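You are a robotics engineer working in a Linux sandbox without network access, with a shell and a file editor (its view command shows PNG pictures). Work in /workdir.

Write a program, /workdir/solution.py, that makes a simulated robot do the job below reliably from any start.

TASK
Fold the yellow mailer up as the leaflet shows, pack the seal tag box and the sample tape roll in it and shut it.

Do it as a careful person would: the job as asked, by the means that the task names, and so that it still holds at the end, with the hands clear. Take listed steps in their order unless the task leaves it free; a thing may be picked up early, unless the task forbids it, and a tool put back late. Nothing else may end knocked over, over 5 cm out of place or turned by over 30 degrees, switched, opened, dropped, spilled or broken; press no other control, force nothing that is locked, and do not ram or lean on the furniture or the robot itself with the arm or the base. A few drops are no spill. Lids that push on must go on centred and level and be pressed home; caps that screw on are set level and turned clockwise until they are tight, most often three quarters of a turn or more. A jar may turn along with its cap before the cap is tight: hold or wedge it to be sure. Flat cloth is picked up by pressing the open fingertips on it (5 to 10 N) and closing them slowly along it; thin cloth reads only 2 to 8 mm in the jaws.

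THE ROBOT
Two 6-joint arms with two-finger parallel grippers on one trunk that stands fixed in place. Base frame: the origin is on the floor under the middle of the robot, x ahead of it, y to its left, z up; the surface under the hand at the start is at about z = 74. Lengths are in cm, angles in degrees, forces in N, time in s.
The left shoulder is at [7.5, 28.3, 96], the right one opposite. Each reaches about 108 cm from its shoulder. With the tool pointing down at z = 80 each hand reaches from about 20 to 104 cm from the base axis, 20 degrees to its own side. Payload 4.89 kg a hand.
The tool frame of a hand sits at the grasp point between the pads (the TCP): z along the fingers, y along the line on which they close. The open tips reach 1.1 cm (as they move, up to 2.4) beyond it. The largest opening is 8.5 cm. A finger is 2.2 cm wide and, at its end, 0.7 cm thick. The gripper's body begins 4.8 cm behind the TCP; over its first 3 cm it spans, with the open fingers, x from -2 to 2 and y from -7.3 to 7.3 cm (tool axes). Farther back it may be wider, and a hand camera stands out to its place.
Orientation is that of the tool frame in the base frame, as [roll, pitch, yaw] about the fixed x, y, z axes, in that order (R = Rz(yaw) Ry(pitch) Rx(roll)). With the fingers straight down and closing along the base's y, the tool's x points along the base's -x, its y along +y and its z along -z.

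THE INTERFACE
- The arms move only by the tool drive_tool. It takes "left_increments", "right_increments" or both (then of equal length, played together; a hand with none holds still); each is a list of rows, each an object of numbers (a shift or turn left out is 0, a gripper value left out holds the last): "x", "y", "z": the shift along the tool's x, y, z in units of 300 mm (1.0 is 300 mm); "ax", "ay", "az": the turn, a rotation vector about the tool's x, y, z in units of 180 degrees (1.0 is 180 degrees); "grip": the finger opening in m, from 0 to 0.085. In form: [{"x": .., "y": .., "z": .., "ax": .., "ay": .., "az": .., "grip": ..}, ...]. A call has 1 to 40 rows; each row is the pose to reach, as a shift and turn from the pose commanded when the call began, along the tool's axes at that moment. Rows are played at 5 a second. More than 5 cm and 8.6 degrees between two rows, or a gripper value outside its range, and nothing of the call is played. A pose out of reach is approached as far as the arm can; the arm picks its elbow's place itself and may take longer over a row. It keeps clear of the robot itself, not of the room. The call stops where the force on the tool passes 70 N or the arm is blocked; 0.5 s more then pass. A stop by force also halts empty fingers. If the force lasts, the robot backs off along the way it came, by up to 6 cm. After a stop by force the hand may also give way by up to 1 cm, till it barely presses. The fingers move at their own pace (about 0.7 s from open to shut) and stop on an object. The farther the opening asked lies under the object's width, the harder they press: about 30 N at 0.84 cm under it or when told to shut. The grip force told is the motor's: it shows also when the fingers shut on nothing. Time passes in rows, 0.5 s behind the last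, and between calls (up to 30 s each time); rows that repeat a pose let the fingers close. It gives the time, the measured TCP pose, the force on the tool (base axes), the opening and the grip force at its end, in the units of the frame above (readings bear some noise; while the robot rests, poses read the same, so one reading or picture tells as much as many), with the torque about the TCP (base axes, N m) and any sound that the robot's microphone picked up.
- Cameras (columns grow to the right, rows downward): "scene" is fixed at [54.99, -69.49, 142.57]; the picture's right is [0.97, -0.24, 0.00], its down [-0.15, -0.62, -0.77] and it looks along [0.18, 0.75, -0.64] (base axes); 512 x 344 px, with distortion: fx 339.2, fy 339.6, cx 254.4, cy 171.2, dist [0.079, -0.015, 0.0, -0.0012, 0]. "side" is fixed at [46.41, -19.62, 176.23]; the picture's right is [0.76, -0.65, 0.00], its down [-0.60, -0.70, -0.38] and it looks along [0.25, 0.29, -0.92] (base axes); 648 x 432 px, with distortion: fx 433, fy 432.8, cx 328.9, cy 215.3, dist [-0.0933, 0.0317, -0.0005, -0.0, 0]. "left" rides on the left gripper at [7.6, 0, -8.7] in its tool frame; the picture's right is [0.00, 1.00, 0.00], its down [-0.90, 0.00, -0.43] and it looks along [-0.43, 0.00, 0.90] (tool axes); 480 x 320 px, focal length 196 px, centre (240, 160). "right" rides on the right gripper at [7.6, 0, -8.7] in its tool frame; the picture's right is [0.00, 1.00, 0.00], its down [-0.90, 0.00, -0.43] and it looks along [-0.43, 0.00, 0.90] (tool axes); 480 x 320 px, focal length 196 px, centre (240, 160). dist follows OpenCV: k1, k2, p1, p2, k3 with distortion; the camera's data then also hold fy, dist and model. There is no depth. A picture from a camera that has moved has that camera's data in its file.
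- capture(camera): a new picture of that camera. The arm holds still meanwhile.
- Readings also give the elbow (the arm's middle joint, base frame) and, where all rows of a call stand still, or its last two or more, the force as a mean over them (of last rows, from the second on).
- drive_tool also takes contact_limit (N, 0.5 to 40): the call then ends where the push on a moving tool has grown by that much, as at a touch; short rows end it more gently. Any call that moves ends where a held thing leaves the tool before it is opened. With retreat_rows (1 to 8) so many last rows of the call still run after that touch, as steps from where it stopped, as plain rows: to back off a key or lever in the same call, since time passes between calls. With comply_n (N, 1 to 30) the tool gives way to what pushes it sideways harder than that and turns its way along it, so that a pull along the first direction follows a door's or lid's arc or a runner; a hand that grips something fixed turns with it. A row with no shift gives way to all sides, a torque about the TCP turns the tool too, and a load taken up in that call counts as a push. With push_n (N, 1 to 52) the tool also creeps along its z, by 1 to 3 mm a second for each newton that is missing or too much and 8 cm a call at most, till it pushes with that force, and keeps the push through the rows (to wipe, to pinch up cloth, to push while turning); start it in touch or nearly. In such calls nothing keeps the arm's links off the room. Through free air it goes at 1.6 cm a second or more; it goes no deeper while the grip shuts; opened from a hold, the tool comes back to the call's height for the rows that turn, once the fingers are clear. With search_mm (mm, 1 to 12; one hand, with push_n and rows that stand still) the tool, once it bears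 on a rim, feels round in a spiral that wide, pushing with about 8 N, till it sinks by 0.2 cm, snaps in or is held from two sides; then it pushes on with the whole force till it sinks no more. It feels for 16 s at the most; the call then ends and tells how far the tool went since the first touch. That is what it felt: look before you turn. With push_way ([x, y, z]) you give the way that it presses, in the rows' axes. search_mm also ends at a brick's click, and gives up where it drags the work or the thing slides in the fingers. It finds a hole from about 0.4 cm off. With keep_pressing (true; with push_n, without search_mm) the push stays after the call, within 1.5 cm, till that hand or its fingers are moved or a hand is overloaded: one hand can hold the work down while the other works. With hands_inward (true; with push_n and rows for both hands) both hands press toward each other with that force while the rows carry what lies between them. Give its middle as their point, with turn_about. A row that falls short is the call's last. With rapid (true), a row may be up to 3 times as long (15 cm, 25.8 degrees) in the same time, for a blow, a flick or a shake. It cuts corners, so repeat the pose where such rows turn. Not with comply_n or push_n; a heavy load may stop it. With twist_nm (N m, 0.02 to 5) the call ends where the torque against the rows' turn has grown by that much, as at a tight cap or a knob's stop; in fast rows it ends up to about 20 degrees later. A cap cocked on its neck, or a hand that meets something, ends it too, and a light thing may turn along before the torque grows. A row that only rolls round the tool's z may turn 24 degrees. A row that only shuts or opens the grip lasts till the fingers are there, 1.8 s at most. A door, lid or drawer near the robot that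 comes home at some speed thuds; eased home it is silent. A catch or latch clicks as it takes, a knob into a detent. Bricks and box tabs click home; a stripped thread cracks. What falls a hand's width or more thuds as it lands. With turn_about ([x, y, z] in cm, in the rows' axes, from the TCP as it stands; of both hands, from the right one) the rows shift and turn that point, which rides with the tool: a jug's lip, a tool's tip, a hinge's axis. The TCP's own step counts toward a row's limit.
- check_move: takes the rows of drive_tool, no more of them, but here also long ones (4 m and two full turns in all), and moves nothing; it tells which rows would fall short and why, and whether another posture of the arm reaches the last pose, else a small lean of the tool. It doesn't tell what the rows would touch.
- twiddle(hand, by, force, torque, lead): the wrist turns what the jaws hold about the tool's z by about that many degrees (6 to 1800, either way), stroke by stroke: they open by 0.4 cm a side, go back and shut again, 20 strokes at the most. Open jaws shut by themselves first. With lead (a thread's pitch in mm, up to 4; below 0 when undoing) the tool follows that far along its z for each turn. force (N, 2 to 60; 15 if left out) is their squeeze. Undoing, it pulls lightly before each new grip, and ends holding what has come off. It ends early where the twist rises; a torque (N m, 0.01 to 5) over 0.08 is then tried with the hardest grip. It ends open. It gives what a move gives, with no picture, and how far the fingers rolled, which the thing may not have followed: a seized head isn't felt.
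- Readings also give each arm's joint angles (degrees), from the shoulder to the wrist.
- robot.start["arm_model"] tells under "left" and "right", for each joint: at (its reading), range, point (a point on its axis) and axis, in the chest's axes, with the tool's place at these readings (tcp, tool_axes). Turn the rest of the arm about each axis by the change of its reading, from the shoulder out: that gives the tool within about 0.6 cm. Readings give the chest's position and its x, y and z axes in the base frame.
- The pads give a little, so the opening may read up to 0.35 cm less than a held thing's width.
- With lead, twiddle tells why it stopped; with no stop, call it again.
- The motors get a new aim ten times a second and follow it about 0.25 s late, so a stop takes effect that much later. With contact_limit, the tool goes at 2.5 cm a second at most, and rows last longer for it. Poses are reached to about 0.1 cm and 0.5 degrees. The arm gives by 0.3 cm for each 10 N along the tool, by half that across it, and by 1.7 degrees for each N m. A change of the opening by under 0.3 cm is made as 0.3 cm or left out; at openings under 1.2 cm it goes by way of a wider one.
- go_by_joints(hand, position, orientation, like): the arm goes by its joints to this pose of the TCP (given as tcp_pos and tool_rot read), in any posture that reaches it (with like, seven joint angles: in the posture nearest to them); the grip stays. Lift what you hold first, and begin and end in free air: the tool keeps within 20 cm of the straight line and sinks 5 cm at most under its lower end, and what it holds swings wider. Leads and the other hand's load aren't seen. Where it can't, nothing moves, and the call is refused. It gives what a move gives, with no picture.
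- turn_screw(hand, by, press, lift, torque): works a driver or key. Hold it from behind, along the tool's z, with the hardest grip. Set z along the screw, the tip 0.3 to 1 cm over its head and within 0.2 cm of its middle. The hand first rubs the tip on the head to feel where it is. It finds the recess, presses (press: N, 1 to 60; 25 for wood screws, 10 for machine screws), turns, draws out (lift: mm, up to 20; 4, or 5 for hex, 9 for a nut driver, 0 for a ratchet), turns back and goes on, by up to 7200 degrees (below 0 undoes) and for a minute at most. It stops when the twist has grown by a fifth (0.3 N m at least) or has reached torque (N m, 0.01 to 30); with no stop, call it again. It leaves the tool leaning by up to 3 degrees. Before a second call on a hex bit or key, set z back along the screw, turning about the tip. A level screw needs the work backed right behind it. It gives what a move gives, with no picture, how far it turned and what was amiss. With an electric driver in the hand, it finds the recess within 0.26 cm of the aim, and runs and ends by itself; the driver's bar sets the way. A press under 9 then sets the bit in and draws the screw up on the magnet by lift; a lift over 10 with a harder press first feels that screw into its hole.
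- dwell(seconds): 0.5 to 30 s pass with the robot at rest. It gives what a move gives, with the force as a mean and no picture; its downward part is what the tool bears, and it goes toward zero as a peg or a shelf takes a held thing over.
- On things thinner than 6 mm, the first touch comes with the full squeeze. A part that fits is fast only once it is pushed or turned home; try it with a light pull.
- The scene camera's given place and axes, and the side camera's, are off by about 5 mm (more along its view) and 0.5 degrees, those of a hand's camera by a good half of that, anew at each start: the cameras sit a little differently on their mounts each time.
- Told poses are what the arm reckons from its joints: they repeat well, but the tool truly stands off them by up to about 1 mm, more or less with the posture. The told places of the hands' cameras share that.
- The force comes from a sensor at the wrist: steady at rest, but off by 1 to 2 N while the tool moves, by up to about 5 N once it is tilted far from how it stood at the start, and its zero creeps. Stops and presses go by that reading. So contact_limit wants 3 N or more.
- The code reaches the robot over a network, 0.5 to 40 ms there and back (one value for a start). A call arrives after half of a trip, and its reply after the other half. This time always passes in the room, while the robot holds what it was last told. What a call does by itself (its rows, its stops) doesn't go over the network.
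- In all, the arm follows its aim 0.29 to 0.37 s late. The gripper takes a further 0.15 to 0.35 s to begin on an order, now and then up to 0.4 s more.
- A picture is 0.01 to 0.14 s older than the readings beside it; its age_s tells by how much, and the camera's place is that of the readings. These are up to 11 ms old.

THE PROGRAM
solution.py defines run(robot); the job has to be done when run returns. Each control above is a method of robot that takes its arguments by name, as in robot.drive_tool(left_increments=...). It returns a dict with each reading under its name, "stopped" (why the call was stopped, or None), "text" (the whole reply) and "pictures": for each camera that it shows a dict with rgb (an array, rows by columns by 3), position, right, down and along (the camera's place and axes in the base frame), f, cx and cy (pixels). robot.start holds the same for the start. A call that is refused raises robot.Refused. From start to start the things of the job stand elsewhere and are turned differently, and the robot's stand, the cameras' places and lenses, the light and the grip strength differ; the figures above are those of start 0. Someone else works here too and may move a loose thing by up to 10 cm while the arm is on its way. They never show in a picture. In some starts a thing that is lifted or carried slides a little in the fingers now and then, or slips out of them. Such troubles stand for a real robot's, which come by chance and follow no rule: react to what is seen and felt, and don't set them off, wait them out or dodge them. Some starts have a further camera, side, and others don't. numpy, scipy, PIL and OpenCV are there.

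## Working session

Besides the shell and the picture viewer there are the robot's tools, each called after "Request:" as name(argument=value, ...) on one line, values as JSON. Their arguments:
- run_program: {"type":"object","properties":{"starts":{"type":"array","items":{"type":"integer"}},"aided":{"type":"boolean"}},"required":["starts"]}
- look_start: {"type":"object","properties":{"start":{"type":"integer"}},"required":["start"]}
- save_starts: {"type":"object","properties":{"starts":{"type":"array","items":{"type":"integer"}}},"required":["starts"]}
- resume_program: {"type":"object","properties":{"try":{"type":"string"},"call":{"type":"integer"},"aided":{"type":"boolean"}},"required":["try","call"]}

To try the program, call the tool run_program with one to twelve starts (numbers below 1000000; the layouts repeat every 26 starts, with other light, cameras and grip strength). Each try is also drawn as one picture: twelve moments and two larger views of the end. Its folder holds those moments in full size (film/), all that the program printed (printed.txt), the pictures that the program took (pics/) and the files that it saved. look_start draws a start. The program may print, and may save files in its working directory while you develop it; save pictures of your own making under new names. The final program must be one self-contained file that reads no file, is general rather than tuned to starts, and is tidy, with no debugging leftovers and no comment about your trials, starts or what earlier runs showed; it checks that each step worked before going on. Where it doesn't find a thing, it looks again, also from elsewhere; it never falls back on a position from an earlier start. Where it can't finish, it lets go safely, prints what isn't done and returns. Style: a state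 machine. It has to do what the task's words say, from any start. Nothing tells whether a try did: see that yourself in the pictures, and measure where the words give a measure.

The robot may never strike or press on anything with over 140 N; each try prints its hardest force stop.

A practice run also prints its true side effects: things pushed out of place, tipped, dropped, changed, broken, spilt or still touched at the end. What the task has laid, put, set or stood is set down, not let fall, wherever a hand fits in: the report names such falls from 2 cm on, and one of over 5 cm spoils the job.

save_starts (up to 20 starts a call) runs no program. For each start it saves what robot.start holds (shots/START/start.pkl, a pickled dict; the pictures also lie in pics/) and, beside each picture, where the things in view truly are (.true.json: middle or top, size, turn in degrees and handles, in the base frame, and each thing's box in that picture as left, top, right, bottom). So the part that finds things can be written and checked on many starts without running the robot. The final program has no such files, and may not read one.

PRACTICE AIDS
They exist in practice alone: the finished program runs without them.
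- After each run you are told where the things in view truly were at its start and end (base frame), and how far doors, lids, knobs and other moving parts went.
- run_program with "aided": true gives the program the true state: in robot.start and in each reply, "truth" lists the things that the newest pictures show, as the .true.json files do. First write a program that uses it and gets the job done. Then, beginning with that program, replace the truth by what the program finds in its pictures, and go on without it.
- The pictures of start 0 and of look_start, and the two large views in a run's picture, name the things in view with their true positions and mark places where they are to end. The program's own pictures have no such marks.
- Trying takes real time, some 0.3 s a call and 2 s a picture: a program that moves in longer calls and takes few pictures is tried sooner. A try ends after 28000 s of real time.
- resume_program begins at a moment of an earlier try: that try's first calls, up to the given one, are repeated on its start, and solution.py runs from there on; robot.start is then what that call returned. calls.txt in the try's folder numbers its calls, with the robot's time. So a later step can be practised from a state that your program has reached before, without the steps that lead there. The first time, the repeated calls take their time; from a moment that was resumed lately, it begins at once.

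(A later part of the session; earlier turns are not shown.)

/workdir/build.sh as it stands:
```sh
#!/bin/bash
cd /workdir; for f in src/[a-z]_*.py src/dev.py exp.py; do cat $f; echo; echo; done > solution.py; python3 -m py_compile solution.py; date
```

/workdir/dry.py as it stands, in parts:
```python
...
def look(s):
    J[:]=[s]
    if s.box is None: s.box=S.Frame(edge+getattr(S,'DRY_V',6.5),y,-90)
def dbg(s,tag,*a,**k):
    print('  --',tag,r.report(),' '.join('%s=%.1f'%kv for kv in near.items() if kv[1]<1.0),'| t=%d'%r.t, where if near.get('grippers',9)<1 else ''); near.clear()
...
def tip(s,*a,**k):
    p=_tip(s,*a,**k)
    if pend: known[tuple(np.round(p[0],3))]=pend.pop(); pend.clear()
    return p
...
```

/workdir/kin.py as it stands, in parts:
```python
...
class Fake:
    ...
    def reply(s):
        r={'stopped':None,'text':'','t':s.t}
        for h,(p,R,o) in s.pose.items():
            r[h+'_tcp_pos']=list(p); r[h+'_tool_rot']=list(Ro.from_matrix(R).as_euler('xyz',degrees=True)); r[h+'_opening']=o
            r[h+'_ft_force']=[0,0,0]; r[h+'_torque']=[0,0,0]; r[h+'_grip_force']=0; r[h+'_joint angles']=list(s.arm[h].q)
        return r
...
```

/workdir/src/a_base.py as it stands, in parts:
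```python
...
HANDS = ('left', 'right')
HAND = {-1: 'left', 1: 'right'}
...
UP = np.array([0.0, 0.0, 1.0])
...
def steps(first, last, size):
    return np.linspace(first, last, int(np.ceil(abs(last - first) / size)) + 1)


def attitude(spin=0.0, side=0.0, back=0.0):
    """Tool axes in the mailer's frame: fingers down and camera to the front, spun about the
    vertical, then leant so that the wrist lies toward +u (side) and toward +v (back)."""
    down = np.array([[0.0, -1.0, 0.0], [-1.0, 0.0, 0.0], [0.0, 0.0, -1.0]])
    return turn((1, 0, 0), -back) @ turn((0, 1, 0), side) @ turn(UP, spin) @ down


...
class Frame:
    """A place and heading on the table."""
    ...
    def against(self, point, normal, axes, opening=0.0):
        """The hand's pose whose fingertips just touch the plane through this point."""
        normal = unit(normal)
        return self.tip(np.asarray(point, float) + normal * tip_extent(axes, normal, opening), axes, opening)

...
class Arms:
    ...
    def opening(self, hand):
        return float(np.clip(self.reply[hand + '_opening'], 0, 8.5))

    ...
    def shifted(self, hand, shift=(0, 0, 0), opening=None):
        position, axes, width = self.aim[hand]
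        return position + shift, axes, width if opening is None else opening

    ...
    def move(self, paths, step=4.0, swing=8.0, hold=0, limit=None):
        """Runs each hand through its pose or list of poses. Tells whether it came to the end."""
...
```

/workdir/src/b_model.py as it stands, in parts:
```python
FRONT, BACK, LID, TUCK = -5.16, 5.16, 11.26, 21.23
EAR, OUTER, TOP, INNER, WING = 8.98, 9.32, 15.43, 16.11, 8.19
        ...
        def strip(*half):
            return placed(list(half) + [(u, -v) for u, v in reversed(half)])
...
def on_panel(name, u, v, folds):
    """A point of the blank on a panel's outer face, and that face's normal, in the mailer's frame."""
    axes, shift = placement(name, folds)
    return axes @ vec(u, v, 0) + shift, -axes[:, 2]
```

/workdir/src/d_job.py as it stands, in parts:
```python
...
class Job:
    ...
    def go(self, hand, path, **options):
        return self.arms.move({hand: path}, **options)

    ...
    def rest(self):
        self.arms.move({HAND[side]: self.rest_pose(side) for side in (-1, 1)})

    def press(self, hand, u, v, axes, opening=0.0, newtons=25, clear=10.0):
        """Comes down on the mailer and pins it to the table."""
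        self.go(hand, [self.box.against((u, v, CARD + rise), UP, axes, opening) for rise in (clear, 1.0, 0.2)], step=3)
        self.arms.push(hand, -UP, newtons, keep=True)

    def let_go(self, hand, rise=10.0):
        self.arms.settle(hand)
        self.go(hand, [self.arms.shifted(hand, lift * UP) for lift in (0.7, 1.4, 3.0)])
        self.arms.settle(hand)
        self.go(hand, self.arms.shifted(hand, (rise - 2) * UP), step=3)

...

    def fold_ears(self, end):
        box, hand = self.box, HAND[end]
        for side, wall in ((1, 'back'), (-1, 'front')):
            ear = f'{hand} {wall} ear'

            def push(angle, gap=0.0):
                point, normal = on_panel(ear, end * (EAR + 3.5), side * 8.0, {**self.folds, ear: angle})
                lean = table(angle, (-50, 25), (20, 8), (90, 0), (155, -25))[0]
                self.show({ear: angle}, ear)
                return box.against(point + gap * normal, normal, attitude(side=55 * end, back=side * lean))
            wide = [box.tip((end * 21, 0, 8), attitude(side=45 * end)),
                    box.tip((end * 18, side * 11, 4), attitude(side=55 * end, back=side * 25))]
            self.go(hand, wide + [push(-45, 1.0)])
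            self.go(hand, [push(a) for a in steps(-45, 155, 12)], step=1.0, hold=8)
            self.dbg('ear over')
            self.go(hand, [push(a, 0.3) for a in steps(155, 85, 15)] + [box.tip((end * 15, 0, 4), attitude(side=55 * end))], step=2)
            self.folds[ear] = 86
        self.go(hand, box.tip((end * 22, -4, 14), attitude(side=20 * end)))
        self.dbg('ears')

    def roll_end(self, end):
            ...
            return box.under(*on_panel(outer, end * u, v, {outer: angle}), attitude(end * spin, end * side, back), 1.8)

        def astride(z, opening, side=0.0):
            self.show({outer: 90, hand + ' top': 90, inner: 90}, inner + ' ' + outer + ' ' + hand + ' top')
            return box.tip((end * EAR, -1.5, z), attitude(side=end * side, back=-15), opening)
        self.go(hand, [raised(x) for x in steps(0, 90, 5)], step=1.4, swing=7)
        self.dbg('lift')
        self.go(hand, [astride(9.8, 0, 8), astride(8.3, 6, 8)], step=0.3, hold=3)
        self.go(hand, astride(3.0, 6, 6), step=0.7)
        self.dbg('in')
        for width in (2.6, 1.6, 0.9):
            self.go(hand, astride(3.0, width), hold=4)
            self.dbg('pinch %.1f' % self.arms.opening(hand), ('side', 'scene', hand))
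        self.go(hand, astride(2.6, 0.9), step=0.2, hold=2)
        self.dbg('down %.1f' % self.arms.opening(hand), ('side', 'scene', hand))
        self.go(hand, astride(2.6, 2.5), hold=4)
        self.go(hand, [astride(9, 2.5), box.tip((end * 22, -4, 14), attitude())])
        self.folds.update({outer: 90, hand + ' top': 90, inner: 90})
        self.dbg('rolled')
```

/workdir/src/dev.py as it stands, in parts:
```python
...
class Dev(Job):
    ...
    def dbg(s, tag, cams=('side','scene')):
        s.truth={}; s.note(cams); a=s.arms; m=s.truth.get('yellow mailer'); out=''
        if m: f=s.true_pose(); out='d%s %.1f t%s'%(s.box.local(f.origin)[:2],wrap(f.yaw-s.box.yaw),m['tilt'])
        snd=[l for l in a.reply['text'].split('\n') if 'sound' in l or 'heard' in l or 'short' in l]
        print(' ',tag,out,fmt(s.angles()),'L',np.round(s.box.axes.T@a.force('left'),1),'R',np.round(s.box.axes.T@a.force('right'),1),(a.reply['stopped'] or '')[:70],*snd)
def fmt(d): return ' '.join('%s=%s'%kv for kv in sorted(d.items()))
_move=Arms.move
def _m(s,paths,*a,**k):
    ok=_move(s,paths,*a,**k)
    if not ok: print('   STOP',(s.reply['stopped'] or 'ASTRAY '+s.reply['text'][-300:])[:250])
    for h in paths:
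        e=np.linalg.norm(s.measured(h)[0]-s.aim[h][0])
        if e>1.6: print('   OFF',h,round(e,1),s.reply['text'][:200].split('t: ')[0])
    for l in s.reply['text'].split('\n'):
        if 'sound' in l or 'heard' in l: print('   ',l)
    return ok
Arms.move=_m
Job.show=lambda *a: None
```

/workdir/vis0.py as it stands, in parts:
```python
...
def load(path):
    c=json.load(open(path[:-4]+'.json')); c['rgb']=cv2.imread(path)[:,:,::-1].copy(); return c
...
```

```bash
cd /workdir && python3 - <<'E'
s=open('src/d_job.py').read()
s=s.replace("    def fold_ears(self, end):",'''    def pinch_front(self, end):
        """Takes the front wall near this end and holds it upright."""
        box, hand = self.box, HAND[end]
        axes = attitude(spin=90 * end, side=10 * end, back=1.5)
        self.go(hand, [box.tip((end * 5.0, v, z), axes, 6.5) for v, z in ((-7, 14), (-6.4, 7), (-6.0, 1.6))], step=3)
        self.go(hand, box.tip((end * 5.0, FRONT, 1.2), axes, 4.0), step=0.4)
        self.go(hand, box.tip((end * 5.0, FRONT, 1.0), axes, 0.0), step=0.4, hold=5)
        self.folds['front'] = 91
        self.dbg('front pinched %.2f' % self.arms.opening(hand))

    def right_back_wall(self, end):
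        """Nudges the back wall upright again by the top of the lid."""
        def push(angle):
            return self.box.against(*on_panel('back', 2 * end, 23, {'back': angle}), attitude(side=10 * end, back=14))
        self.go(HAND[end], [self.box.tip((end * 20, 0, 26), attitude(side=10 * end)),
                            self.box.tip((end * 18, 13, 24), attitude(side=10 * end, back=14)), push(68)])
        self.go(HAND[end], [push(a) for a in steps(68, 101, 6)], step=1.8, hold=3)
        self.dbg('back pushed')
        self.go(HAND[end], [push(88), push(78), self.box.tip((end * 18, 10, 26), attitude(side=10 * end, back=14)),
                            self.box.tip((end * 24, -6, 18), attitude())])
        self.dbg('back free')

    def fold_ears(self, end):''')
open('src/d_job.py','w').write(s)
E
cat > exp.py <<'E'
def run(robot):
    j=Dev(robot); j.look(); a=j.arms
    j.folds.update({'front':75,'back':85}); j.folds.update({f'{h} {w} ear':85 for h in HANDS for w in ('front','back')})
    j.press('right',17,1.0,attitude(side=15,back=-10))
    j.let_go('left',12); j.pinch_front(-1); j.let_go('right'); j.right_back_wall(1); j.look()
    j.roll_end(1); j.look()
E
./build.sh; sed -i 's/getattr(S,.DRY_V.,6.5)/float(sys.argv[4] if len(sys.argv)>4 else 6.5)/' dry.py; python3 dry.py 17 58.3 2.1 3.2
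```

```text
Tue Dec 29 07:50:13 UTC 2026Traceback (most recent call last):
  File "/workdir/dry.py", line 59, in <module>
    S.run(r); print(r.report(),'t',r.t)
    ~~~~~^^^
  File "/workdir/solution.py", line 505, in run
    j.let_go('left',12); j.pinch_front(-1); j.let_go('right'); j.right_back_wall(1); j.look()
    ~~~~~~~~^^^^^^^^^^^
  File "/workdir/solution.py", line 277, in let_go
    self.go(hand, [self.arms.shifted(hand, lift * UP) for lift in (0.7, 1.4, 3.0)])
    ~~~~~~~^^^^^^^^^^^^^^^^^^^^^^^^^^^^^^^^^^^^^^^^^^^^^^^^^^^^^^^^^^^^^^^^^^^^^^^^
  File "/workdir/solution.py", line 262, in go
    return self.arms.move({hand: path}, **options)
           ~~~~~~~~~~~~~~^^^^^^^^^^^^^^^^^^^^^^^^^
  File "/workdir/solution.py", line 489, in _m
    ok=_move(s,paths,*a,**k)
  File "/workdir/solution.py", line 162, in move
    self.reply = self.robot.drive_tool(
                 ~~~~~~~~~~~~~~~~~~~~~^
        **{hand + '_increments': self.rows(hand, rows) for hand, rows in part.items()}, **options)
        ^^^^^^^^^^^^^^^^^^^^^^^^^^^^^^^^^^^^^^^^^^^^^^^^^^^^^^^^^^^^^^^^^^^^^^^^^^^^^^^^^^^^^^^^^^
  File "/workdir/kin.py", line 73, in drive_tool
    b=B[h]; s.note(h[0].upper()+'far',100-(b[:,0]+b[:,3])[b[:,2]-b[:,3]<105].max())
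                                          ~~~~~~~~~~~~~~~~~~~~~~~~~~~~~~~~~~~~~~^^
    return umr_maximum(a, axis, None, out, keepdims, initial, where)
ValueError: zero-size array to reduction operation maximum which has no identity
```

```bash
cd /workdir && sed -i 's/\[b\[:,2\]-b\[:,3\]<105\].max())/[b[:,2]-b[:,3]<105].max(initial=0))/' kin.py && sed -i "s/^    j.press('right',17/    if not hasattr(robot,'capture'): j.hold_base(-1)\n    j.press('right',17/" exp.py && ./build.sh && python3 dry.py 17 58.3 2.1 3.2
```

```text
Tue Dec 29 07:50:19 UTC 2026
  -- front pinched 0.00  Lpad:front=0.0 Lbody:front=0.0 | t=18 
  -- back pushed  Lpad:front=0.0 Lbody:front=0.6 Rpad:tuck=0.0 Rbody:tuck=0.0 | t=26 
  -- back free  Lpad:front=0.0 Lbody:front=0.6 Rpad:tuck=0.0 Rbody:tuck=0.0 | t=29 
  -- lift  Lpad:front=0.0 Lbody:front=0.6 Rbody:right_inner=0.2 | t=44 
  -- in  Lpad:front=0.0 Lbody:front=0.6 | t=49 
  -- pinch 2.6  Lpad:front=0.0 Lbody:front=0.6 Rbody:front=1.0 Rpad:right_front_ear=0.7 | t=51 
  -- pinch 1.6  Lpad:front=0.0 Lbody:front=0.6 Rbody:front=1.0 Rpad:right_front_ear=0.2 | t=52 
  -- pinch 0.9  Lpad:front=0.0 Lbody:front=0.6 Rbody:front=1.0 Rpad:right_front_ear=0.0 Rbody:right_front_ear=1.0 Rbody:right_outer=0.8 Rbody:right_top=0.9 Rbody:right_inner=0.8 | t=54 
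  -- down 0.9  Lpad:front=0.0 Lbody:front=0.6 Rbody:front=0.6 Rpad:right_front_ear=0.0 Rbody:right_front_ear=0.9 Rbody:right_outer=0.8 Rbody:right_top=0.9 Rbody:right_inner=0.8 | t=55 
  -- rolled  Lpad:front=0.0 Lbody:front=0.6 Rbody:front=0.6 Rpad:right_front_ear=0.7 | t=58 
 t 58.90000000000002
```

```bash
cd /workdir && sed -i "s/on_panel('back', 2 \* end, 23, {'back': angle})/on_panel('back', 2 * end, 24, {'back': angle})/" src/d_job.py && ./build.sh
```

```text
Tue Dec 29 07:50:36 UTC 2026
```

Request:
resume_program(try="026_start17", call=116, aided=true)

```text
start 17: the program ran to its end; ended at 277 s after 59 calls; force stops 0; side effects: sample mailer front is still touched; picture: runs/027_start17/film.png
truly, at the start (base frame, cm): yellow mailer middle [73.3, 2.7, 74.1], turned -93.0 degrees; seal tag box middle [83.5, 32.9, 74.8], turned -37.0 degrees; yellow mailer inside top [73.7, 2.7, 74.3], turned -93.0 degrees; sample tape roll middle [74.7, -29.5, 74.9], turned -14.0 degrees; yellow mailer right front ear middle [64.7, -8.2, 74.1], turned to -0.0 degrees (shut 90.0, open 0.0); yellow mailer right inner wall middle [72.4, -16.4, 74.1], turned to -0.0 degrees (shut 90.0, open 0.0); yellow mailer right wall top middle [72.6, -13.1, 74.1], turned to -0.0 degrees (shut 90.0, open 0.0); yellow mailer right outer wall middle [72.7, -9.7, 74.1], turned to -0.0 degrees (shut 90.0, open 0.0); yellow mailer left inner wall middle [74.2, 21.7, 74.1], turned to -0.0 degrees (shut 90.0, open 0.0); yellow mailer front wall middle [65.1, 3.1, 74.1], turned to 0.0 degrees (shut 90.0, open 0.0); yellow mailer left front ear middle [65.8, 14.3, 74.1], turned to -0.0 degrees (shut 90.0, open 0.0); yellow mailer left wall top middle [74.0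, 18.4, 74.1], turned to -0.0 degrees (shut 90.0, open 0.0); yellow mailer left outer wall middle [73.9, 15.1, 74.1], turned to -0.0 degrees (shut 90.0, open 0.0); yellow mailer right back ear middle [80.8, -8.9, 74.1], turned to 0.0 degrees (shut 90.0, open 0.0); yellow mailer left back ear middle [81.9, 13.5, 74.1], turned to 0.0 degrees (shut 90.0, open 0.0); yellow mailer back wall middle [81.5, 2.3, 74.1], turned to -0.0 degrees (shut 90.0, open 0.0)
truly, at the end (base frame, cm): yellow mailer middle [61.6, 2.3, 74.2], turned -93.0 degrees; seal tag box middle [83.5, 32.9, 74.8], turned -37.0 degrees; yellow mailer inside top [62.0, 2.3, 74.3], turned -93.0 degrees; sample tape roll middle [74.7, -29.5, 74.9], turned -14.0 degrees; yellow mailer left front ear middle [59.2, 11.5, 77.0], turned to 87.9 degrees (shut 90.0, open 0.0); yellow mailer front wall middle [56.5, 2.6, 77.2], turned to 91.3 degrees (shut 90.0, open 0.0); yellow mailer left back ear middle [65.3, 11.5, 77.2], turned to 80.3 degrees (shut 90.0, open 0.0); yellow mailer left outer wall middle [62.2, 14.7, 74.2], turned to 0.5 degrees (shut 90.0, open 0.0); yellow mailer back wall middle [67.0, 2.0, 77.2], turned to 85.1 degrees (shut 90.0, open 0.0); yellow mailer left wall top middle [62.4, 18.1, 74.2], turned to 0.2 degrees (shut 90.0, open 0.0); yellow mailer left lid wing middle [68.1, 12.4, 85.2], turned to 0.1 degrees (shut 90.0, open 0.0); yellow mailer lid middle [67.6, 2.0, 85.2], turned to 1.0 degrees (shut 90.0, open 0.0); yellow mailer right front ear middle [58.3, -6.6, 77.0], turned to 87.3 degrees (shut 90.0, open 0.0); yellow mailer right wall top middle [61.0, -10.9, 79.3], turned to 41.8 degrees (shut 90.0, open 0.0); yellow mailer left inner wall middle [62.6, 21.4, 74.2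], turned to 0.1 degrees (shut 90.0, open 0.0); yellow mailer right inner wall middle [61.1, -8.2, 80.9], turned to 60.9 degrees (shut 90.0, open 0.0)
truly, parts that move: yellow mailer right front ear turns from 90 (shut) to 0 (open) degrees: -0 at the start, -18.7 to 151 on the way, 87.3 at the end; yellow mailer right inner wall turns from 90 (shut) to 0 (open) degrees: -0 at the start, -0 to 108.3 on the way, 60.9 at the end; yellow mailer right wall top turns from 90 (shut) to 0 (open) degrees: -0 at the start, -0.3 to 79.6 on the way, 41.8 at the end; yellow mailer right outer wall turns from 90 (shut) to 0 (open) degrees: -0 at the start, -0.1 to 90.4 on the way, 88.9 at the end; yellow mailer left inner wall turns from 90 (shut) to 0 (open) degrees: -0 at the start, -0 to 0.3 on the way, 0.1 at the end; yellow mailer front wall turns from 90 (shut) to 0 (open) degrees: 0 at the start, 0 to 145 on the way, 91.3 at the end; yellow mailer left front ear turns from 90 (shut) to 0 (open) degrees: -0 at the start, -18.7 to 158.5 on the way, 87.9 at the end; yellow mailer left wall top turns from 90 (shut) to 0 (open) degrees: -0 at the start, -0.3 to 0.2 on the way, 0.2 at the end
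LOOK 61.56 2.27 -92.7  bw=83 fw=73 lbe=80 lfe=88 rbe=79 rfe=82 rlw=9
  front pinched 0.27 d[-0.01  0.05] -0.3 t0 bw=83 fw=91 lbe=80 lfe=88 rbe=79 rfe=82 rlw=9 L [ 2.2 -0.4  1.5] R [-1.4 -7.9 25.8] 
  back pushed d[-0.05  0.07] -0.1 t2 bw=93 fw=93 lbe=80 lfe=88 lid=9 rfe=82 rlw=9 tf=1 L [-0.8 -1.7  1.3] R [-0.7  2.6 -0.6] 
  back free d[-0.08  0.1 ] 0.0 t0 bw=93 fw=92 lbe=80 lfe=88 lid=1 rbe=79 rfe=82 tf=1 L [-0.5 -1.1  3. ] R [ 0.1 -0.6  0.8] 
LOOK 61.66 2.35 -92.7  bw=93 fw=92 lbe=80 lfe=88 lid=1 rbe=79 rfe=82 tf=1
  lift d[-0.03  0.03] 0.2 t0 bw=85 fw=91 lbe=80 lfe=88 rbe=89 rfe=89 riw=4 rlw=9 row=88 rwt=5 L [ 0.  -0.4  3.3] R [-0.5 -2.2  1.4] 
  in d[ 0.07 -0.04] -0.3 t0 bw=85 fw=91 lbe=80 lfe=88 rbe=89 rfe=89 riw=60 rlw=9 row=88 rwt=80 L [ 0.6 -1.   0.7] R [-1.5 -1.8  3.3] 
  pinch 2.6 d[ 0.15 -0.04] -0.4 t0 bw=85 fw=91 lbe=80 lfe=88 rbe=89 rfe=89 riw=86 rlw=9 row=89 rwt=76 L [2.2 0.1 0.5] R [-2.4 -2.   0.5] 
  pinch 1.6 d[ 0.15 -0.06] -0.4 t0 bw=85 fw=91 lbe=80 lfe=88 rbe=89 rfe=89 riw=95 rlw=9 row=89 rwt=76 L [ 2.2 -0.5  1.3] R [-2.3 -1.9  0.2] 
  pinch 1.2 d[ 0.05 -0.02] -0.2 t0 bw=85 fw=91 lbe=80 lfe=88 rbe=89 rfe=90 riw=106 rlw=9 row=90 rwt=70 L [-0.6 -1.2  1.4] R [ 0.2 -0.8  1.5] 
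  down 1.1 d[ 0.03 -0.02] -0.1 t0 bw=85 fw=91 lbe=80 lfe=88 rbe=90 rfe=90 riw=108 rlw=9 row=90 rwt=70 L [-1.8 -1.3  0.9] R [ 2.4 -2.5  7.8] 
  rolled d[ 0.08 -0.03] -0.1 t0 bw=85 fw=91 lbe=80 lfe=88 rfe=87 riw=61 rwt=42 L [-0.6 -1.2  2.1] R [-0.4 -0.   0.5] 
LOOK 61.64 2.27 -92.8  bw=85 fw=91 lbe=80 lfe=88 rfe=87 riw=61 rwt=42
```

```bash
cd /workdir
tail -32 runs/027_start17/calls.txt | tr '\n' ';'; python3 - <<'E'
import pickle
s=pickle.load(open('/workdir/shots/17/start.pkl','rb')); print(s.keys()); print(s['text'][:1500] if 'text' in s else '')
E
```

```text
144 251.1 s drive_tool;145 258.9 s drive_tool;146 258.9 s capture;147 258.9 s capture;148 262.6 s drive_tool;149 264.9 s drive_tool;150 264.9 s capture;151 264.9 s capture;152 266.5 s drive_tool;153 266.5 s capture;154 266.6 s capture;155 266.6 s capture;156 268.4 s drive_tool;157 268.4 s capture;158 268.4 s capture;159 268.4 s capture;160 270.5 s drive_tool;161 270.5 s capture;162 270.5 s capture;163 270.5 s capture;164 272.2 s drive_tool;165 272.2 s capture;166 272.2 s capture;167 272.2 s capture;168 274.9 s drive_tool;169 276.7 s drive_tool;170 276.7 s capture;171 276.8 s capture;172 276.8 s capture;173 276.8 s capture;174 276.8 s capture;175 276.8 s capture;dict_keys(['stopped', 'text', 't', 'left_tcp_pos', 'left_tool_rot', 'left_ft_force', 'left_torque', 'left_opening', 'left_grip_force', 'left_joint angles', 'left_elbow', 'right_tcp_pos', 'right_tool_rot', 'right_ft_force', 'right_torque', 'right_opening', 'right_grip_force', 'right_joint angles', 'right_elbow', 'chest position', 'chest axes', 'pictures', 'arm_model'])
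t: 0.0
left_tcp_pos: [58.98, 34.28, 104.72]
left_tool_rot: [180.0, 0.0, -180.0]
left_ft_force: [0.0, 0.0, 0.0]
left_torque: [0.0, 0.0, 0.0]
left_opening: 8.5
left_grip_force: 0.0
left_joint angles: [-6.2, 5.1, 0.0, 98.8, 103.9, 90.0, -6.2]
left_elbow: [9.8, 41.71, 138.3]
right_tcp_pos: [52.19, -20.39, 99.55]
right_tool_rot: [-180.0, 0.0, -180.0]
right_ft_force: [0.0, 0.0, 0.0]
right_torque: [0.0, 0.0, 0.0]
right_opening: 8.5
right_grip_force: 0.0
right_joint angles: [9.8, 3.9, 0.0, 108.1, 111.9, 90.0, 9.8]
right_elbow: [8.69, -40.79, 138.41]
chest position: [0.0, -0.0, 96.01]
chest axes: [[1.0, -0.0002, 0.0], [0.0002, 1.0, 0.0], [0.0, 0.0, 1.0]]
```

```bash
cd /workdir && python3 - <<'E'
s=open('src/dev.py').read()
s=s.replace("""    for l in s.reply['text'].split('\\n'):
        if 'sound' in l or 'heard' in l: print('   ',l)
""","""    for l in s.reply['text'].split('\\n'):
        if l.strip() and not l.startswith(('t:','left_','right_','chest','truth','stopped','played')): print('   #',l[:200])
""")
s=s.replace("""    snd=[l for l in a.reply['text'].split('\\n') if 'sound' in l or 'heard' in l or 'short' in l]\n""","    snd=[]\n")
open('src/dev.py','w').write(s)
E
cat > exp.py <<'E'
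def run(robot):
    j=Dev(robot); j.look(); a=j.arms; h='right'; C=('side','right')
    j.go(h,a.shifted(h,opening=0),hold=6); j.dbg('shut %.2f %.0f'%(a.opening(h),a.reply['right_grip_force']),C); print(list(a.reply)); print(a.reply['text'][:200])
    for k in range(3):
        j.go(h,a.shifted(h,-0.5*UP),step=.2,hold=2); j.dbg('down %.2f'%a.opening(h),C)
    j.go(h,a.shifted(h,opening=2.5),hold=6); j.dbg('open',C)
E
./build.sh
```

```text
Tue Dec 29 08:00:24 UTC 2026
```

Request:
resume_program(try="027_start17", call=160, aided=true)

```text
start 17: the program ran to its end; ended at 281 s after 19 calls; force stops 0; side effects: sample mailer front is still touched; picture: runs/028_start17/film.png
truly, at the start (base frame, cm): yellow mailer middle [73.3, 2.7, 74.1], turned -93.0 degrees; seal tag box middle [83.5, 32.9, 74.8], turned -37.0 degrees; yellow mailer inside top [73.7, 2.7, 74.3], turned -93.0 degrees; sample tape roll middle [74.7, -29.5, 74.9], turned -14.0 degrees; yellow mailer right front ear middle [64.7, -8.2, 74.1], turned to -0.0 degrees (shut 90.0, open 0.0); yellow mailer right inner wall middle [72.4, -16.4, 74.1], turned to -0.0 degrees (shut 90.0, open 0.0); yellow mailer right wall top middle [72.6, -13.1, 74.1], turned to -0.0 degrees (shut 90.0, open 0.0); yellow mailer right outer wall middle [72.7, -9.7, 74.1], turned to -0.0 degrees (shut 90.0, open 0.0); yellow mailer left inner wall middle [74.2, 21.7, 74.1], turned to -0.0 degrees (shut 90.0, open 0.0); yellow mailer front wall middle [65.1, 3.1, 74.1], turned to 0.0 degrees (shut 90.0, open 0.0); yellow mailer left front ear middle [65.8, 14.3, 74.1], turned to -0.0 degrees (shut 90.0, open 0.0); yellow mailer left wall top middle [74.0, 18.4, 74.1], turned to -0.0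 degrees (shut 90.0, open 0.0); yellow mailer left outer wall middle [73.9, 15.1, 74.1], turned to -0.0 degrees (shut 90.0, open 0.0); yellow mailer right back ear middle [80.8, -8.9, 74.1], turned to 0.0 degrees (shut 90.0, open 0.0); yellow mailer left back ear middle [81.9, 13.5, 74.1], turned to 0.0 degrees (shut 90.0, open 0.0); yellow mailer back wall middle [81.5, 2.3, 74.1], turned to -0.0 degrees (shut 90.0, open 0.0)
truly, at the end (base frame, cm): yellow mailer middle [61.6, 2.3, 74.2], turned -93.0 degrees; seal tag box middle [83.5, 32.9, 74.8], turned -37.0 degrees; yellow mailer inside top [62.0, 2.3, 74.3], turned -93.0 degrees; sample tape roll middle [74.7, -29.5, 74.9], turned -14.0 degrees; yellow mailer right wall top middle [61.2, -6.7, 80.3], turned to 79.0 degrees (shut 90.0, open 0.0); yellow mailer right inner wall middle [61.2, -6.3, 77.4], turned to 100.2 degrees (shut 90.0, open 0.0); yellow mailer right outer wall middle [61.1, -7.0, 77.2], turned to 89.6 degrees (shut 90.0, open 0.0); yellow mailer left front ear middle [59.3, 11.5, 77.0], turned to 87.9 degrees (shut 90.0, open 0.0); yellow mailer front wall middle [56.5, 2.5, 77.2], turned to 91.2 degrees (shut 90.0, open 0.0); yellow mailer left back ear middle [65.1, 11.5, 77.1], turned to 80.3 degrees (shut 90.0, open 0.0); yellow mailer left outer wall middle [62.3, 14.7, 74.2], turned to 0.5 degrees (shut 90.0, open 0.0); yellow mailer right lid wing middle [66.1, -8.4, 85.3], turned to 9.3 degrees (shut 90.0, open 0.0); yellow mailer back wall middle [66.8, 2.0, 77.2], turned to 88.6 degrees (shut 90.0, open 0.0); yellow mailer left wall top middle [62.4, 18.1, 74.2], turned to 0.2 degrees (shut 90.0, open 0.0); yellow mailer lid middle [66.9, 2.0, 85.2], turned to 1.2 degrees (shut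 90.0, open 0.0); yellow mailer left lid wing middle [67.5, 12.4, 85.2], turned to 0.1 degrees (shut 90.0, open 0.0)
truly, parts that move: yellow mailer right front ear turns from 90 (shut) to 0 (open) degrees: -0 at the start, -0 to 90 on the way, 89.5 at the end; yellow mailer right inner wall turns from 90 (shut) to 0 (open) degrees: -0 at the start, -0 to 110.7 on the way, 100.2 at the end; yellow mailer right wall top turns from 90 (shut) to 0 (open) degrees: -0 at the start, -0.3 to 80.1 on the way, 79 at the end; yellow mailer right outer wall turns from 90 (shut) to 0 (open) degrees: -0 at the start, -0.1 to 90.4 on the way, 89.6 at the end; yellow mailer left inner wall turns from 90 (shut) to 0 (open) degrees: -0 at the start, -0 to 0.1 on the way, 0.1 at the end; yellow mailer front wall turns from 90 (shut) to 0 (open) degrees: 0 at the start, 0 to 92.7 on the way, 91.2 at the end; yellow mailer left front ear turns from 90 (shut) to 0 (open) degrees: -0 at the start, -0 to 87.9 on the way, 87.9 at the end; yellow mailer left wall top turns from 90 (shut) to 0 (open) degrees: -0 at the start, -0 to 0.2 on the way, 0.2 at the end
LOOK 61.64 2.30 -92.9  bw=85 fw=91 lbe=80 lfe=88 lid=1 rbe=89 rfe=90 riw=106 rlw=9 row=90 rwt=70
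   # right joints allow a turn about the tool's z of: [140.0, -200.0]
  shut 0.94 19 d[-0.04 -0.  ] 0.1 t0 bw=85 fw=91 lbe=80 lfe=88 lid=1 riw=111 rlw=9 row=90 rwt=69 L [-2.7 -1.4  0.7] R [ 1.9 -1.3  1.2] 
['stopped', 'text', 't', 'left_tcp_pos', 'left_tool_rot', 'left_ft_force', 'left_mean force', 'left_torque', 'left_opening', 'left_grip_force', 'left_joint angles', 'left_elbow', 'right_tcp_pos', 'right_tool_rot', 'right_ft_force', 'right_mean force', 'right_torque', 'right_opening', 'right_grip_force', 'right_joint angles', 'right_elbow', "right joints allow a turn about the tool's z of", 'chest position', 'chest axes', 'truth', 'pictures']
t: 273.0
left_tcp_pos: [56.83, 7.99, 77.38]
left_tool_rot: [-178.6, 10.1, 87.4]
left_ft_force: [-1.3, 2.8, 0.7]
left_mean force: [-1.02, 2.55, 0.87]
left_torque: [-0.03, -0.16, 0.03]
left_opening: 0.2
   # right joints allow a turn about the tool's z of: [140.0, -200.0]
  down 0.94 d[-0.04 -0.  ] 0.1 t0 bw=85 fw=91 lbe=80 lfe=88 lid=1 riw=111 rlw=9 row=90 rwt=69 L [-2.7 -1.2  0.6] R [ 2.2 -0.5  9.6] 
   # right joints allow a turn about the tool's z of: [140.0, -200.0]
  down 0.94 d[-0.04 -0.  ] 0.1 t0 bw=85 fw=91 lbe=80 lfe=88 lid=1 riw=111 rlw=9 row=90 rwt=69 L [-2.5 -0.7  0.1] R [ 3.9 -3.3 20.3] 
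   # right joints allow a turn about the tool's z of: [140.0, -200.0]
   # heard: click
  down 0.97 d[-0.06 -0.  ] 0.1 t0 bw=88 fw=91 lbe=80 lfe=88 lid=1 riw=100 rlw=9 row=90 rwt=80 L [-2.6 -0.5  0. ] R [ 4.5 -4.7 28.2] 
   # right joints allow a turn about the tool's z of: [140.0, -200.0]
  open d[ 0.   -0.02] -0.2 t0 bw=89 fw=91 lbe=80 lfe=88 lid=1 riw=100 rlw=9 row=90 rwt=79 L [-0.3 -0.9  0.3] R [-0.5 -1.7  1. ]
```

```bash
cd /workdir
tail -8 runs/028_start17/calls.txt | tr '\n' ';'; python3 - <<'E'
s=open('/workdir/src/dev.py').read()
s=s.replace("('t:','left_','right_','chest','truth','stopped','played')","('t:','left_','right_','chest','truth','stopped','played','left joints','right joints')")
open('/workdir/src/dev.py','w').write(s)
s=open('/workdir/src/d_job.py').read()
a=s.index("        for width in (2.6, 1.6, 0.9):")
s=s[:a]+'''        self.go(hand, [astride(3.4, 4.5, 3), astride(3.2, 3.0), astride(3.0, 1.8), astride(2.9, 0)], step=0.1, hold=5)
        self.dbg('pinch %.1f' % self.arms.opening(hand))
        for z in (1.9, 1.4, 1.0):
            self.go(hand, astride(z, 0), step=0.2, hold=2)
            self.dbg('down %.1f' % self.arms.opening(hand))
            if 'click' in self.arms.reply['text']:
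                break
        self.folds.update({outer: 90, hand + ' top': 90, inner: 90})

    def astride_end(self, end, z, opening):
        return self.box.tip((end * EAR, -1.5, z), attitude(back=-15), opening)

    def grip_end(self, end):
        """Takes a fresh hold of the finished end wall that the hand stands astride."""
        self.go(HAND[end], self.astride_end(end, 2.0, 2.5), hold=4)
        self.go(HAND[end], self.astride_end(end, 2.0, 0), hold=5)

    def leave_end(self, end):
        self.go(HAND[end], self.astride_end(end, 2.0, 2.5), hold=4)
        self.go(HAND[end], [self.astride_end(end, 9, 2.5), self.box.tip((end * 22, -6, 16), attitude())])
'''
s=s.replace("self.go(hand, astride(3.0, 6, 6), step=0.7)","self.go(hand, astride(3.6, 6, 6), step=0.7)")
open('/workdir/src/d_job.py','w').write(s)
E
cat > exp.py <<'E'
def run(robot):
    j=Dev(robot); j.look(); a=j.arms
    j.grip_end(1)
    j.go('left',a.shifted('left',opening=3),hold=4); j.dbg('front free')
    j.go('left',[a.shifted('left',9*UP),j.box.tip((-22,-8,14),attitude())])
    j.roll_end(-1); j.grip_end(-1); j.dbg('both')
    j.box=Frame(j.box.x+8,j.box.y,-90)
    a.move({HAND[e]:j.astride_end(e,2.0,0) for e in (-1,1)},step=1.5); j.dbg('slid')
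    j.leave_end(1); j.leave_end(-1); j.rest(); j.look()
E
./build.sh
```

```text
172 276.4 s capture;173 276.4 s capture;174 278.1 s drive_tool;175 278.1 s capture;176 278.1 s capture;177 281.4 s drive_tool;178 281.4 s capture;179 281.4 s capture;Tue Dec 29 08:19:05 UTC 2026
```

Request:
resume_program(try="028_start17", call=177, aided=true)

```text
start 17: the program crashed; ended at 299 s after 12 calls; force stops 0; side effects: sample mailer right side is still touched; sample mailer right inner is still touched; picture: runs/029_start17/film.png
truly, at the start (base frame, cm): yellow mailer middle [73.3, 2.7, 74.1], turned -93.0 degrees; seal tag box middle [83.5, 32.9, 74.8], turned -37.0 degrees; yellow mailer inside top [73.7, 2.7, 74.3], turned -93.0 degrees; sample tape roll middle [74.7, -29.5, 74.9], turned -14.0 degrees; yellow mailer right front ear middle [64.7, -8.2, 74.1], turned to -0.0 degrees (shut 90.0, open 0.0); yellow mailer right inner wall middle [72.4, -16.4, 74.1], turned to -0.0 degrees (shut 90.0, open 0.0); yellow mailer right wall top middle [72.6, -13.1, 74.1], turned to -0.0 degrees (shut 90.0, open 0.0); yellow mailer right outer wall middle [72.7, -9.7, 74.1], turned to -0.0 degrees (shut 90.0, open 0.0); yellow mailer left inner wall middle [74.2, 21.7, 74.1], turned to -0.0 degrees (shut 90.0, open 0.0); yellow mailer front wall middle [65.1, 3.1, 74.1], turned to 0.0 degrees (shut 90.0, open 0.0); yellow mailer left front ear middle [65.8, 14.3, 74.1], turned to -0.0 degrees (shut 90.0, open 0.0); yellow mailer left wall top middle [74.0, 18.4, 74.1], turned to -0.0 degrees (shut 90.0, open 0.0); yellow mailer left outer wall middle [73.9, 15.1, 74.1], turned to -0.0 degrees (shut 90.0, open 0.0); yellow mailer right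 back ear middle [80.8, -8.9, 74.1], turned to 0.0 degrees (shut 90.0, open 0.0); yellow mailer left back ear middle [81.9, 13.5, 74.1], turned to 0.0 degrees (shut 90.0, open 0.0); yellow mailer back wall middle [81.5, 2.3, 74.1], turned to -0.0 degrees (shut 90.0, open 0.0)
truly, at the end (base frame, cm): yellow mailer middle [61.7, 2.4, 74.2], turned -93.0 degrees; seal tag box middle [83.5, 32.9, 74.8], turned -37.0 degrees; yellow mailer inside top [62.1, 2.4, 74.3], turned -93.0 degrees; sample tape roll middle [74.7, -29.5, 74.9], turned -14.0 degrees; yellow mailer right outer wall middle [61.2, -7.0, 77.2], turned to 89.7 degrees (shut 90.0, open 0.0); yellow mailer right inner wall middle [61.2, -6.3, 77.4], turned to 101.2 degrees (shut 90.0, open 0.0); yellow mailer right wall top middle [61.2, -6.6, 80.3], turned to 79.1 degrees (shut 90.0, open 0.0); yellow mailer left inner wall middle [62.7, 21.4, 74.3], turned to 0.1 degrees (shut 90.0, open 0.0); yellow mailer left wall top middle [62.5, 18.1, 74.3], turned to 0.2 degrees (shut 90.0, open 0.0); yellow mailer front wall middle [56.6, 2.6, 77.2], turned to 91.2 degrees (shut 90.0, open 0.0); yellow mailer left outer wall middle [62.3, 14.8, 74.2], turned to 0.5 degrees (shut 90.0, open 0.0); yellow mailer right lid wing middle [66.1, -8.3, 85.2], turned to 9.3 degrees (shut 90.0, open 0.0); yellow mailer back wall middle [66.9, 2.1, 77.2], turned to 88.6 degrees (shut 90.0, open 0.0); yellow mailer left front ear middle [59.3, 11.6, 77.0], turned to 87.9 degrees (shut 90.0, open 0.0); yellow mailer lid middle [67.0, 2.1, 85.3], turned to 1.2 degrees (shut 90.0, open 0.0); yellow mailer left back ear middle [65.2, 11.6, 77.1], turned to 80.3 degrees (shut 90.0, open 0.0)
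truly, parts that move: yellow mailer right front ear turns from 90 (shut) to 0 (open) degrees: -0 at the start, -0 to -0 on the way, -0 at the end; yellow mailer right inner wall turns from 90 (shut) to 0 (open) degrees: -0 at the start, -0 to 110.7 on the way, 101.2 at the end; yellow mailer right wall top turns from 90 (shut) to 0 (open) degrees: -0 at the start, -0 to 80.1 on the way, 79.1 at the end; yellow mailer right outer wall turns from 90 (shut) to 0 (open) degrees: -0 at the start, -0 to 90.3 on the way, 89.7 at the end; yellow mailer left inner wall turns from 90 (shut) to 0 (open) degrees: -0 at the start, -0 to 0.1 on the way, 0.1 at the end; yellow mailer front wall turns from 90 (shut) to 0 (open) degrees: 0 at the start, 0 to 91.3 on the way, 91.2 at the end; yellow mailer left front ear turns from 90 (shut) to 0 (open) degrees: -0 at the start, -0 to 87.9 on the way, 87.9 at the end; yellow mailer left wall top turns from 90 (shut) to 0 (open) degrees: -0 at the start, -0 to 0.2 on the way, 0.2 at the end
LOOK 61.62 2.30 -93.1  bw=89 fw=91 lbe=80 lfe=88 lid=1 riw=100 rlw=9 row=90 rwt=79
  front free d[-0.08  0.04] 0.4 t0 bw=89 fw=91 lbe=80 lfe=88 lid=1 riw=101 rlw=9 row=90 rwt=79 L [-0.6  0.1  0. ] R [-0.7 -1.6  1.3] 
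   STOP stopped in row 1 (left hand): the force on the tool changed by as much as was asked; the commanded pose now lies on the row's line, as far along as the tool got
Traceback (most recent call last):
  File "solution.py", line 517, in run
    j.roll_end(-1); j.grip_end(-1); j.dbg('both')
    ~~~~~~~~~~^^^^
  File "solution.py", line 429, in roll_end
    raise Trouble('edge')
<run_path>.Trouble: edge
```

```bash
cd /workdir && python3 - <<'E'
s=open('exp.py').read()
s=s.replace("    j.roll_end(-1);","    j.box=Frame(58.3+2.3,j.box.y,-90); j.go('right',j.astride_end(1,2.0,0),step=.5,swing=2); j.dbg('squared')\n    j.roll_end(-1);")
open('exp.py','w').write(s)
E
./build.sh
```

```text
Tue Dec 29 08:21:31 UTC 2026
```

Request:
resume_program(try="028_start17", call=177, aided=true)

```text
start 17: the program ran to its end; ended at 339 s after 50 calls; force stops 0; side effects: none; picture: runs/030_start17/film.png
truly, at the start (base frame, cm): yellow mailer middle [73.3, 2.7, 74.1], turned -93.0 degrees; seal tag box middle [83.5, 32.9, 74.8], turned -37.0 degrees; yellow mailer inside top [73.7, 2.7, 74.3], turned -93.0 degrees; sample tape roll middle [74.7, -29.5, 74.9], turned -14.0 degrees; yellow mailer right front ear middle [64.7, -8.2, 74.1], turned to -0.0 degrees (shut 90.0, open 0.0); yellow mailer right inner wall middle [72.4, -16.4, 74.1], turned to -0.0 degrees (shut 90.0, open 0.0); yellow mailer right wall top middle [72.6, -13.1, 74.1], turned to -0.0 degrees (shut 90.0, open 0.0); yellow mailer right outer wall middle [72.7, -9.7, 74.1], turned to -0.0 degrees (shut 90.0, open 0.0); yellow mailer left inner wall middle [74.2, 21.7, 74.1], turned to -0.0 degrees (shut 90.0, open 0.0); yellow mailer front wall middle [65.1, 3.1,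 74.1], turned to 0.0 degrees (shut 90.0, open 0.0); yellow mailer left front ear middle [65.8, 14.3, 74.1], turned to -0.0 degrees (shut 90.0, open 0.0); yellow mailer left wall top middle [74.0, 18.4, 74.1], turned to -0.0 degrees (shut 90.0, open 0.0); yellow mailer left outer wall middle [73.9, 15.1, 74.1], turned to -0.0 degrees (shut 90.0, open 0.0); yellow mailer right back ear middle [80.8, -8.9, 74.1], turned to 0.0 degrees (shut 90.0, open 0.0); yellow mailer left back ear middle [81.9, 13.5, 74.1], turned to 0.0 degrees (shut 90.0, open 0.0); yellow mailer back wall middle [81.5, 2.3, 74.1], turned to -0.0 degrees (shut 90.0, open 0.0)
truly, at the end (base frame, cm): yellow mailer middle [68.7, 2.4, 74.1], turned -90.0 degrees; seal tag box middle [83.5, 32.9, 74.8], turned -37.0 degrees; yellow mailer inside top [69.1, 2.4, 74.3], turned -90.0 degrees; sample tape roll middle [74.7, -29.5, 74.9], turned -14.0 degrees; yellow mailer right lid wing middle [73.7, -8.0, 85.3], turned to 9.3 degrees (shut 90.0, open 0.0); yellow mailer left lid wing middle [74.0, 12.8, 85.2], turned to 0.1 degrees (shut 90.0, open 0.0); yellow mailer right wall top middle [68.7, -6.7, 80.3], turned to 77.3 degrees (shut 90.0, open 0.0); yellow mailer left wall top middle [68.7, 11.4, 80.3], turned to 74.4 degrees (shut 90.0, open 0.0); yellow mailer right outer wall middle [68.7, -7.0, 77.2], turned to 89.7 degrees (shut 90.0, open 0.0); yellow mailer right inner wall middle [68.7, -6.3, 77.4], turned to 101.8 degrees (shut 90.0, open 0.0); yellow mailer left outer wall middle [68.7, 11.7, 77.2], turned to 89.7 degrees (shut 90.0, open 0.0); yellow mailer tuck flap middle [74.0, 2.4, 92.9], turned to 1.2 degrees (shut 90.0, open 0.0); yellow mailer left inner wall middle [68.7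, 11.0, 77.5], turned to 104.7 degrees (shut 90.0, open 0.0); yellow mailer lid middle [74.0, 2.4, 85.2], turned to 1.1 degrees (shut 90.0, open 0.0); yellow mailer front wall middle [63.6, 2.3, 77.2], turned to 91.0 degrees (shut 90.0, open 0.0); yellow mailer back wall middle [73.9, 2.4, 77.2], turned to 88.6 degrees (shut 90.0, open 0.0)
truly, parts that move: yellow mailer right front ear turns from 90 (shut) to 0 (open) degrees: -0 at the start, -0 to -0 on the way, -0 at the end; yellow mailer right inner wall turns from 90 (shut) to 0 (open) degrees: -0 at the start, -0 to 101.8 on the way, 101.8 at the end; yellow mailer right wall top turns from 90 (shut) to 0 (open) degrees: -0 at the start, -0 to 79.1 on the way, 77.3 at the end; yellow mailer right outer wall turns from 90 (shut) to 0 (open) degrees: -0 at the start, -0 to 90 on the way, 89.7 at the end; yellow mailer left inner wall turns from 90 (shut) to 0 (open) degrees: -0 at the start, -0 to 109.2 on the way, 104.7 at the end; yellow mailer front wall turns from 90 (shut) to 0 (open) degrees: 0 at the start, 0 to 91.2 on the way, 91 at the end; yellow mailer left front ear turns from 90 (shut) to 0 (open) degrees: -0 at the start, -0 to 90 on the way, 89.5 at the end; yellow mailer left wall top turns from 90 (shut) to 0 (open) degrees: -0 at the start, -0 to 98.4 on the way, 74.4 at the end
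LOOK 61.62 2.30 -93.1  bw=89 fw=91 lbe=80 lfe=88 lid=1 riw=100 rlw=9 row=90 rwt=79
  front free d[-0.08  0.04] 0.4 t0 bw=89 fw=91 lbe=80 lfe=88 lid=1 riw=101 rlw=9 row=90 rwt=79 L [-0.6  0.1  0. ] R [-0.7 -1.6  1.3] 
  squared d[-0.1   0.07] 0.1 t0 bw=89 fw=91 lbe=80 lfe=88 lid=1 riw=101 rlw=9 row=90 rwt=79 L [ 0.1 -0.  -0.2] R [-0.  -1.3  1.5] 
  lift d[-0.1   0.12] 0.0 t1 bw=88 fw=91 lbe=89 lfe=89 liw=4 low=89 lwt=4 riw=101 rlw=9 row=90 rwt=79 L [-0.9 -0.7  0.4] R [ 0.2 -1.3  1.3] 
  in d[-0.1   0.04] 0.2 t0 bw=88 fw=91 lbe=89 lfe=89 liw=34 low=89 lwt=98 riw=102 rlw=9 row=90 rwt=79 L [-0.  -0.2  3.1] R [ 0.3 -1.8  1.4] 
  pinch 1.9 d[-0.22  0.08] 0.0 t0 bw=89 fw=91 lbe=89 lfe=89 liw=71 low=89 lwt=92 riw=102 rlw=9 row=90 rwt=79 L [4.2 0.4 5.2] R [-5.6 -1.6  1.1] 
  down 1.9 d[-0.22  0.06] -0.2 t0 bw=89 fw=91 lbe=89 lfe=89 liw=72 low=89 lwt=91 riw=102 rlw=9 row=90 rwt=79 L [ 1.4 -4.1 27.3] R [-5.7 -1.3  1.4] 
  down 1.9 d[-0.2   0.04] -0.2 t0 bw=89 fw=91 lbe=89 lfe=89 liw=73 low=89 lwt=90 riw=102 rlw=9 row=90 rwt=79 L [ 1.3 -5.1 35.7] R [-5.8 -1.   1.4] 
   OFF left 1.7 
  down 2.0 d[-0.2   0.04] -0.2 t0 bw=89 fw=91 lbe=89 lfe=89 liw=74 low=89 lwt=90 riw=102 rlw=9 row=90 rwt=79 L [ 1.6 -5.2 37.5] R [-5.7 -1.1  1.2] 
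  both d[-0.04  0.12] -0.1 t0 bw=89 fw=91 lbe=90 lfe=90 liw=109 low=90 lwt=71 riw=102 rlw=9 row=90 rwt=79 L [-2.6  0.   5.8] R [ 1.8 -0.8  1.2] 
  slid d[-0.1   0.08] 0.0 t0 bw=89 fw=91 lbe=90 lfe=90 liw=109 low=90 lwt=71 riw=102 rlw=9 row=90 rwt=79 L [-2.8 -3.1  9.1] R [ 2.2 -1.6  1.4] 
LOOK 68.68 2.36 -89.9  bw=89 fw=91 lbe=90 lfe=90 lid=1 liw=105 low=90 lwt=74 riw=102 rlw=9 row=90 rwt=77 tf=1
```

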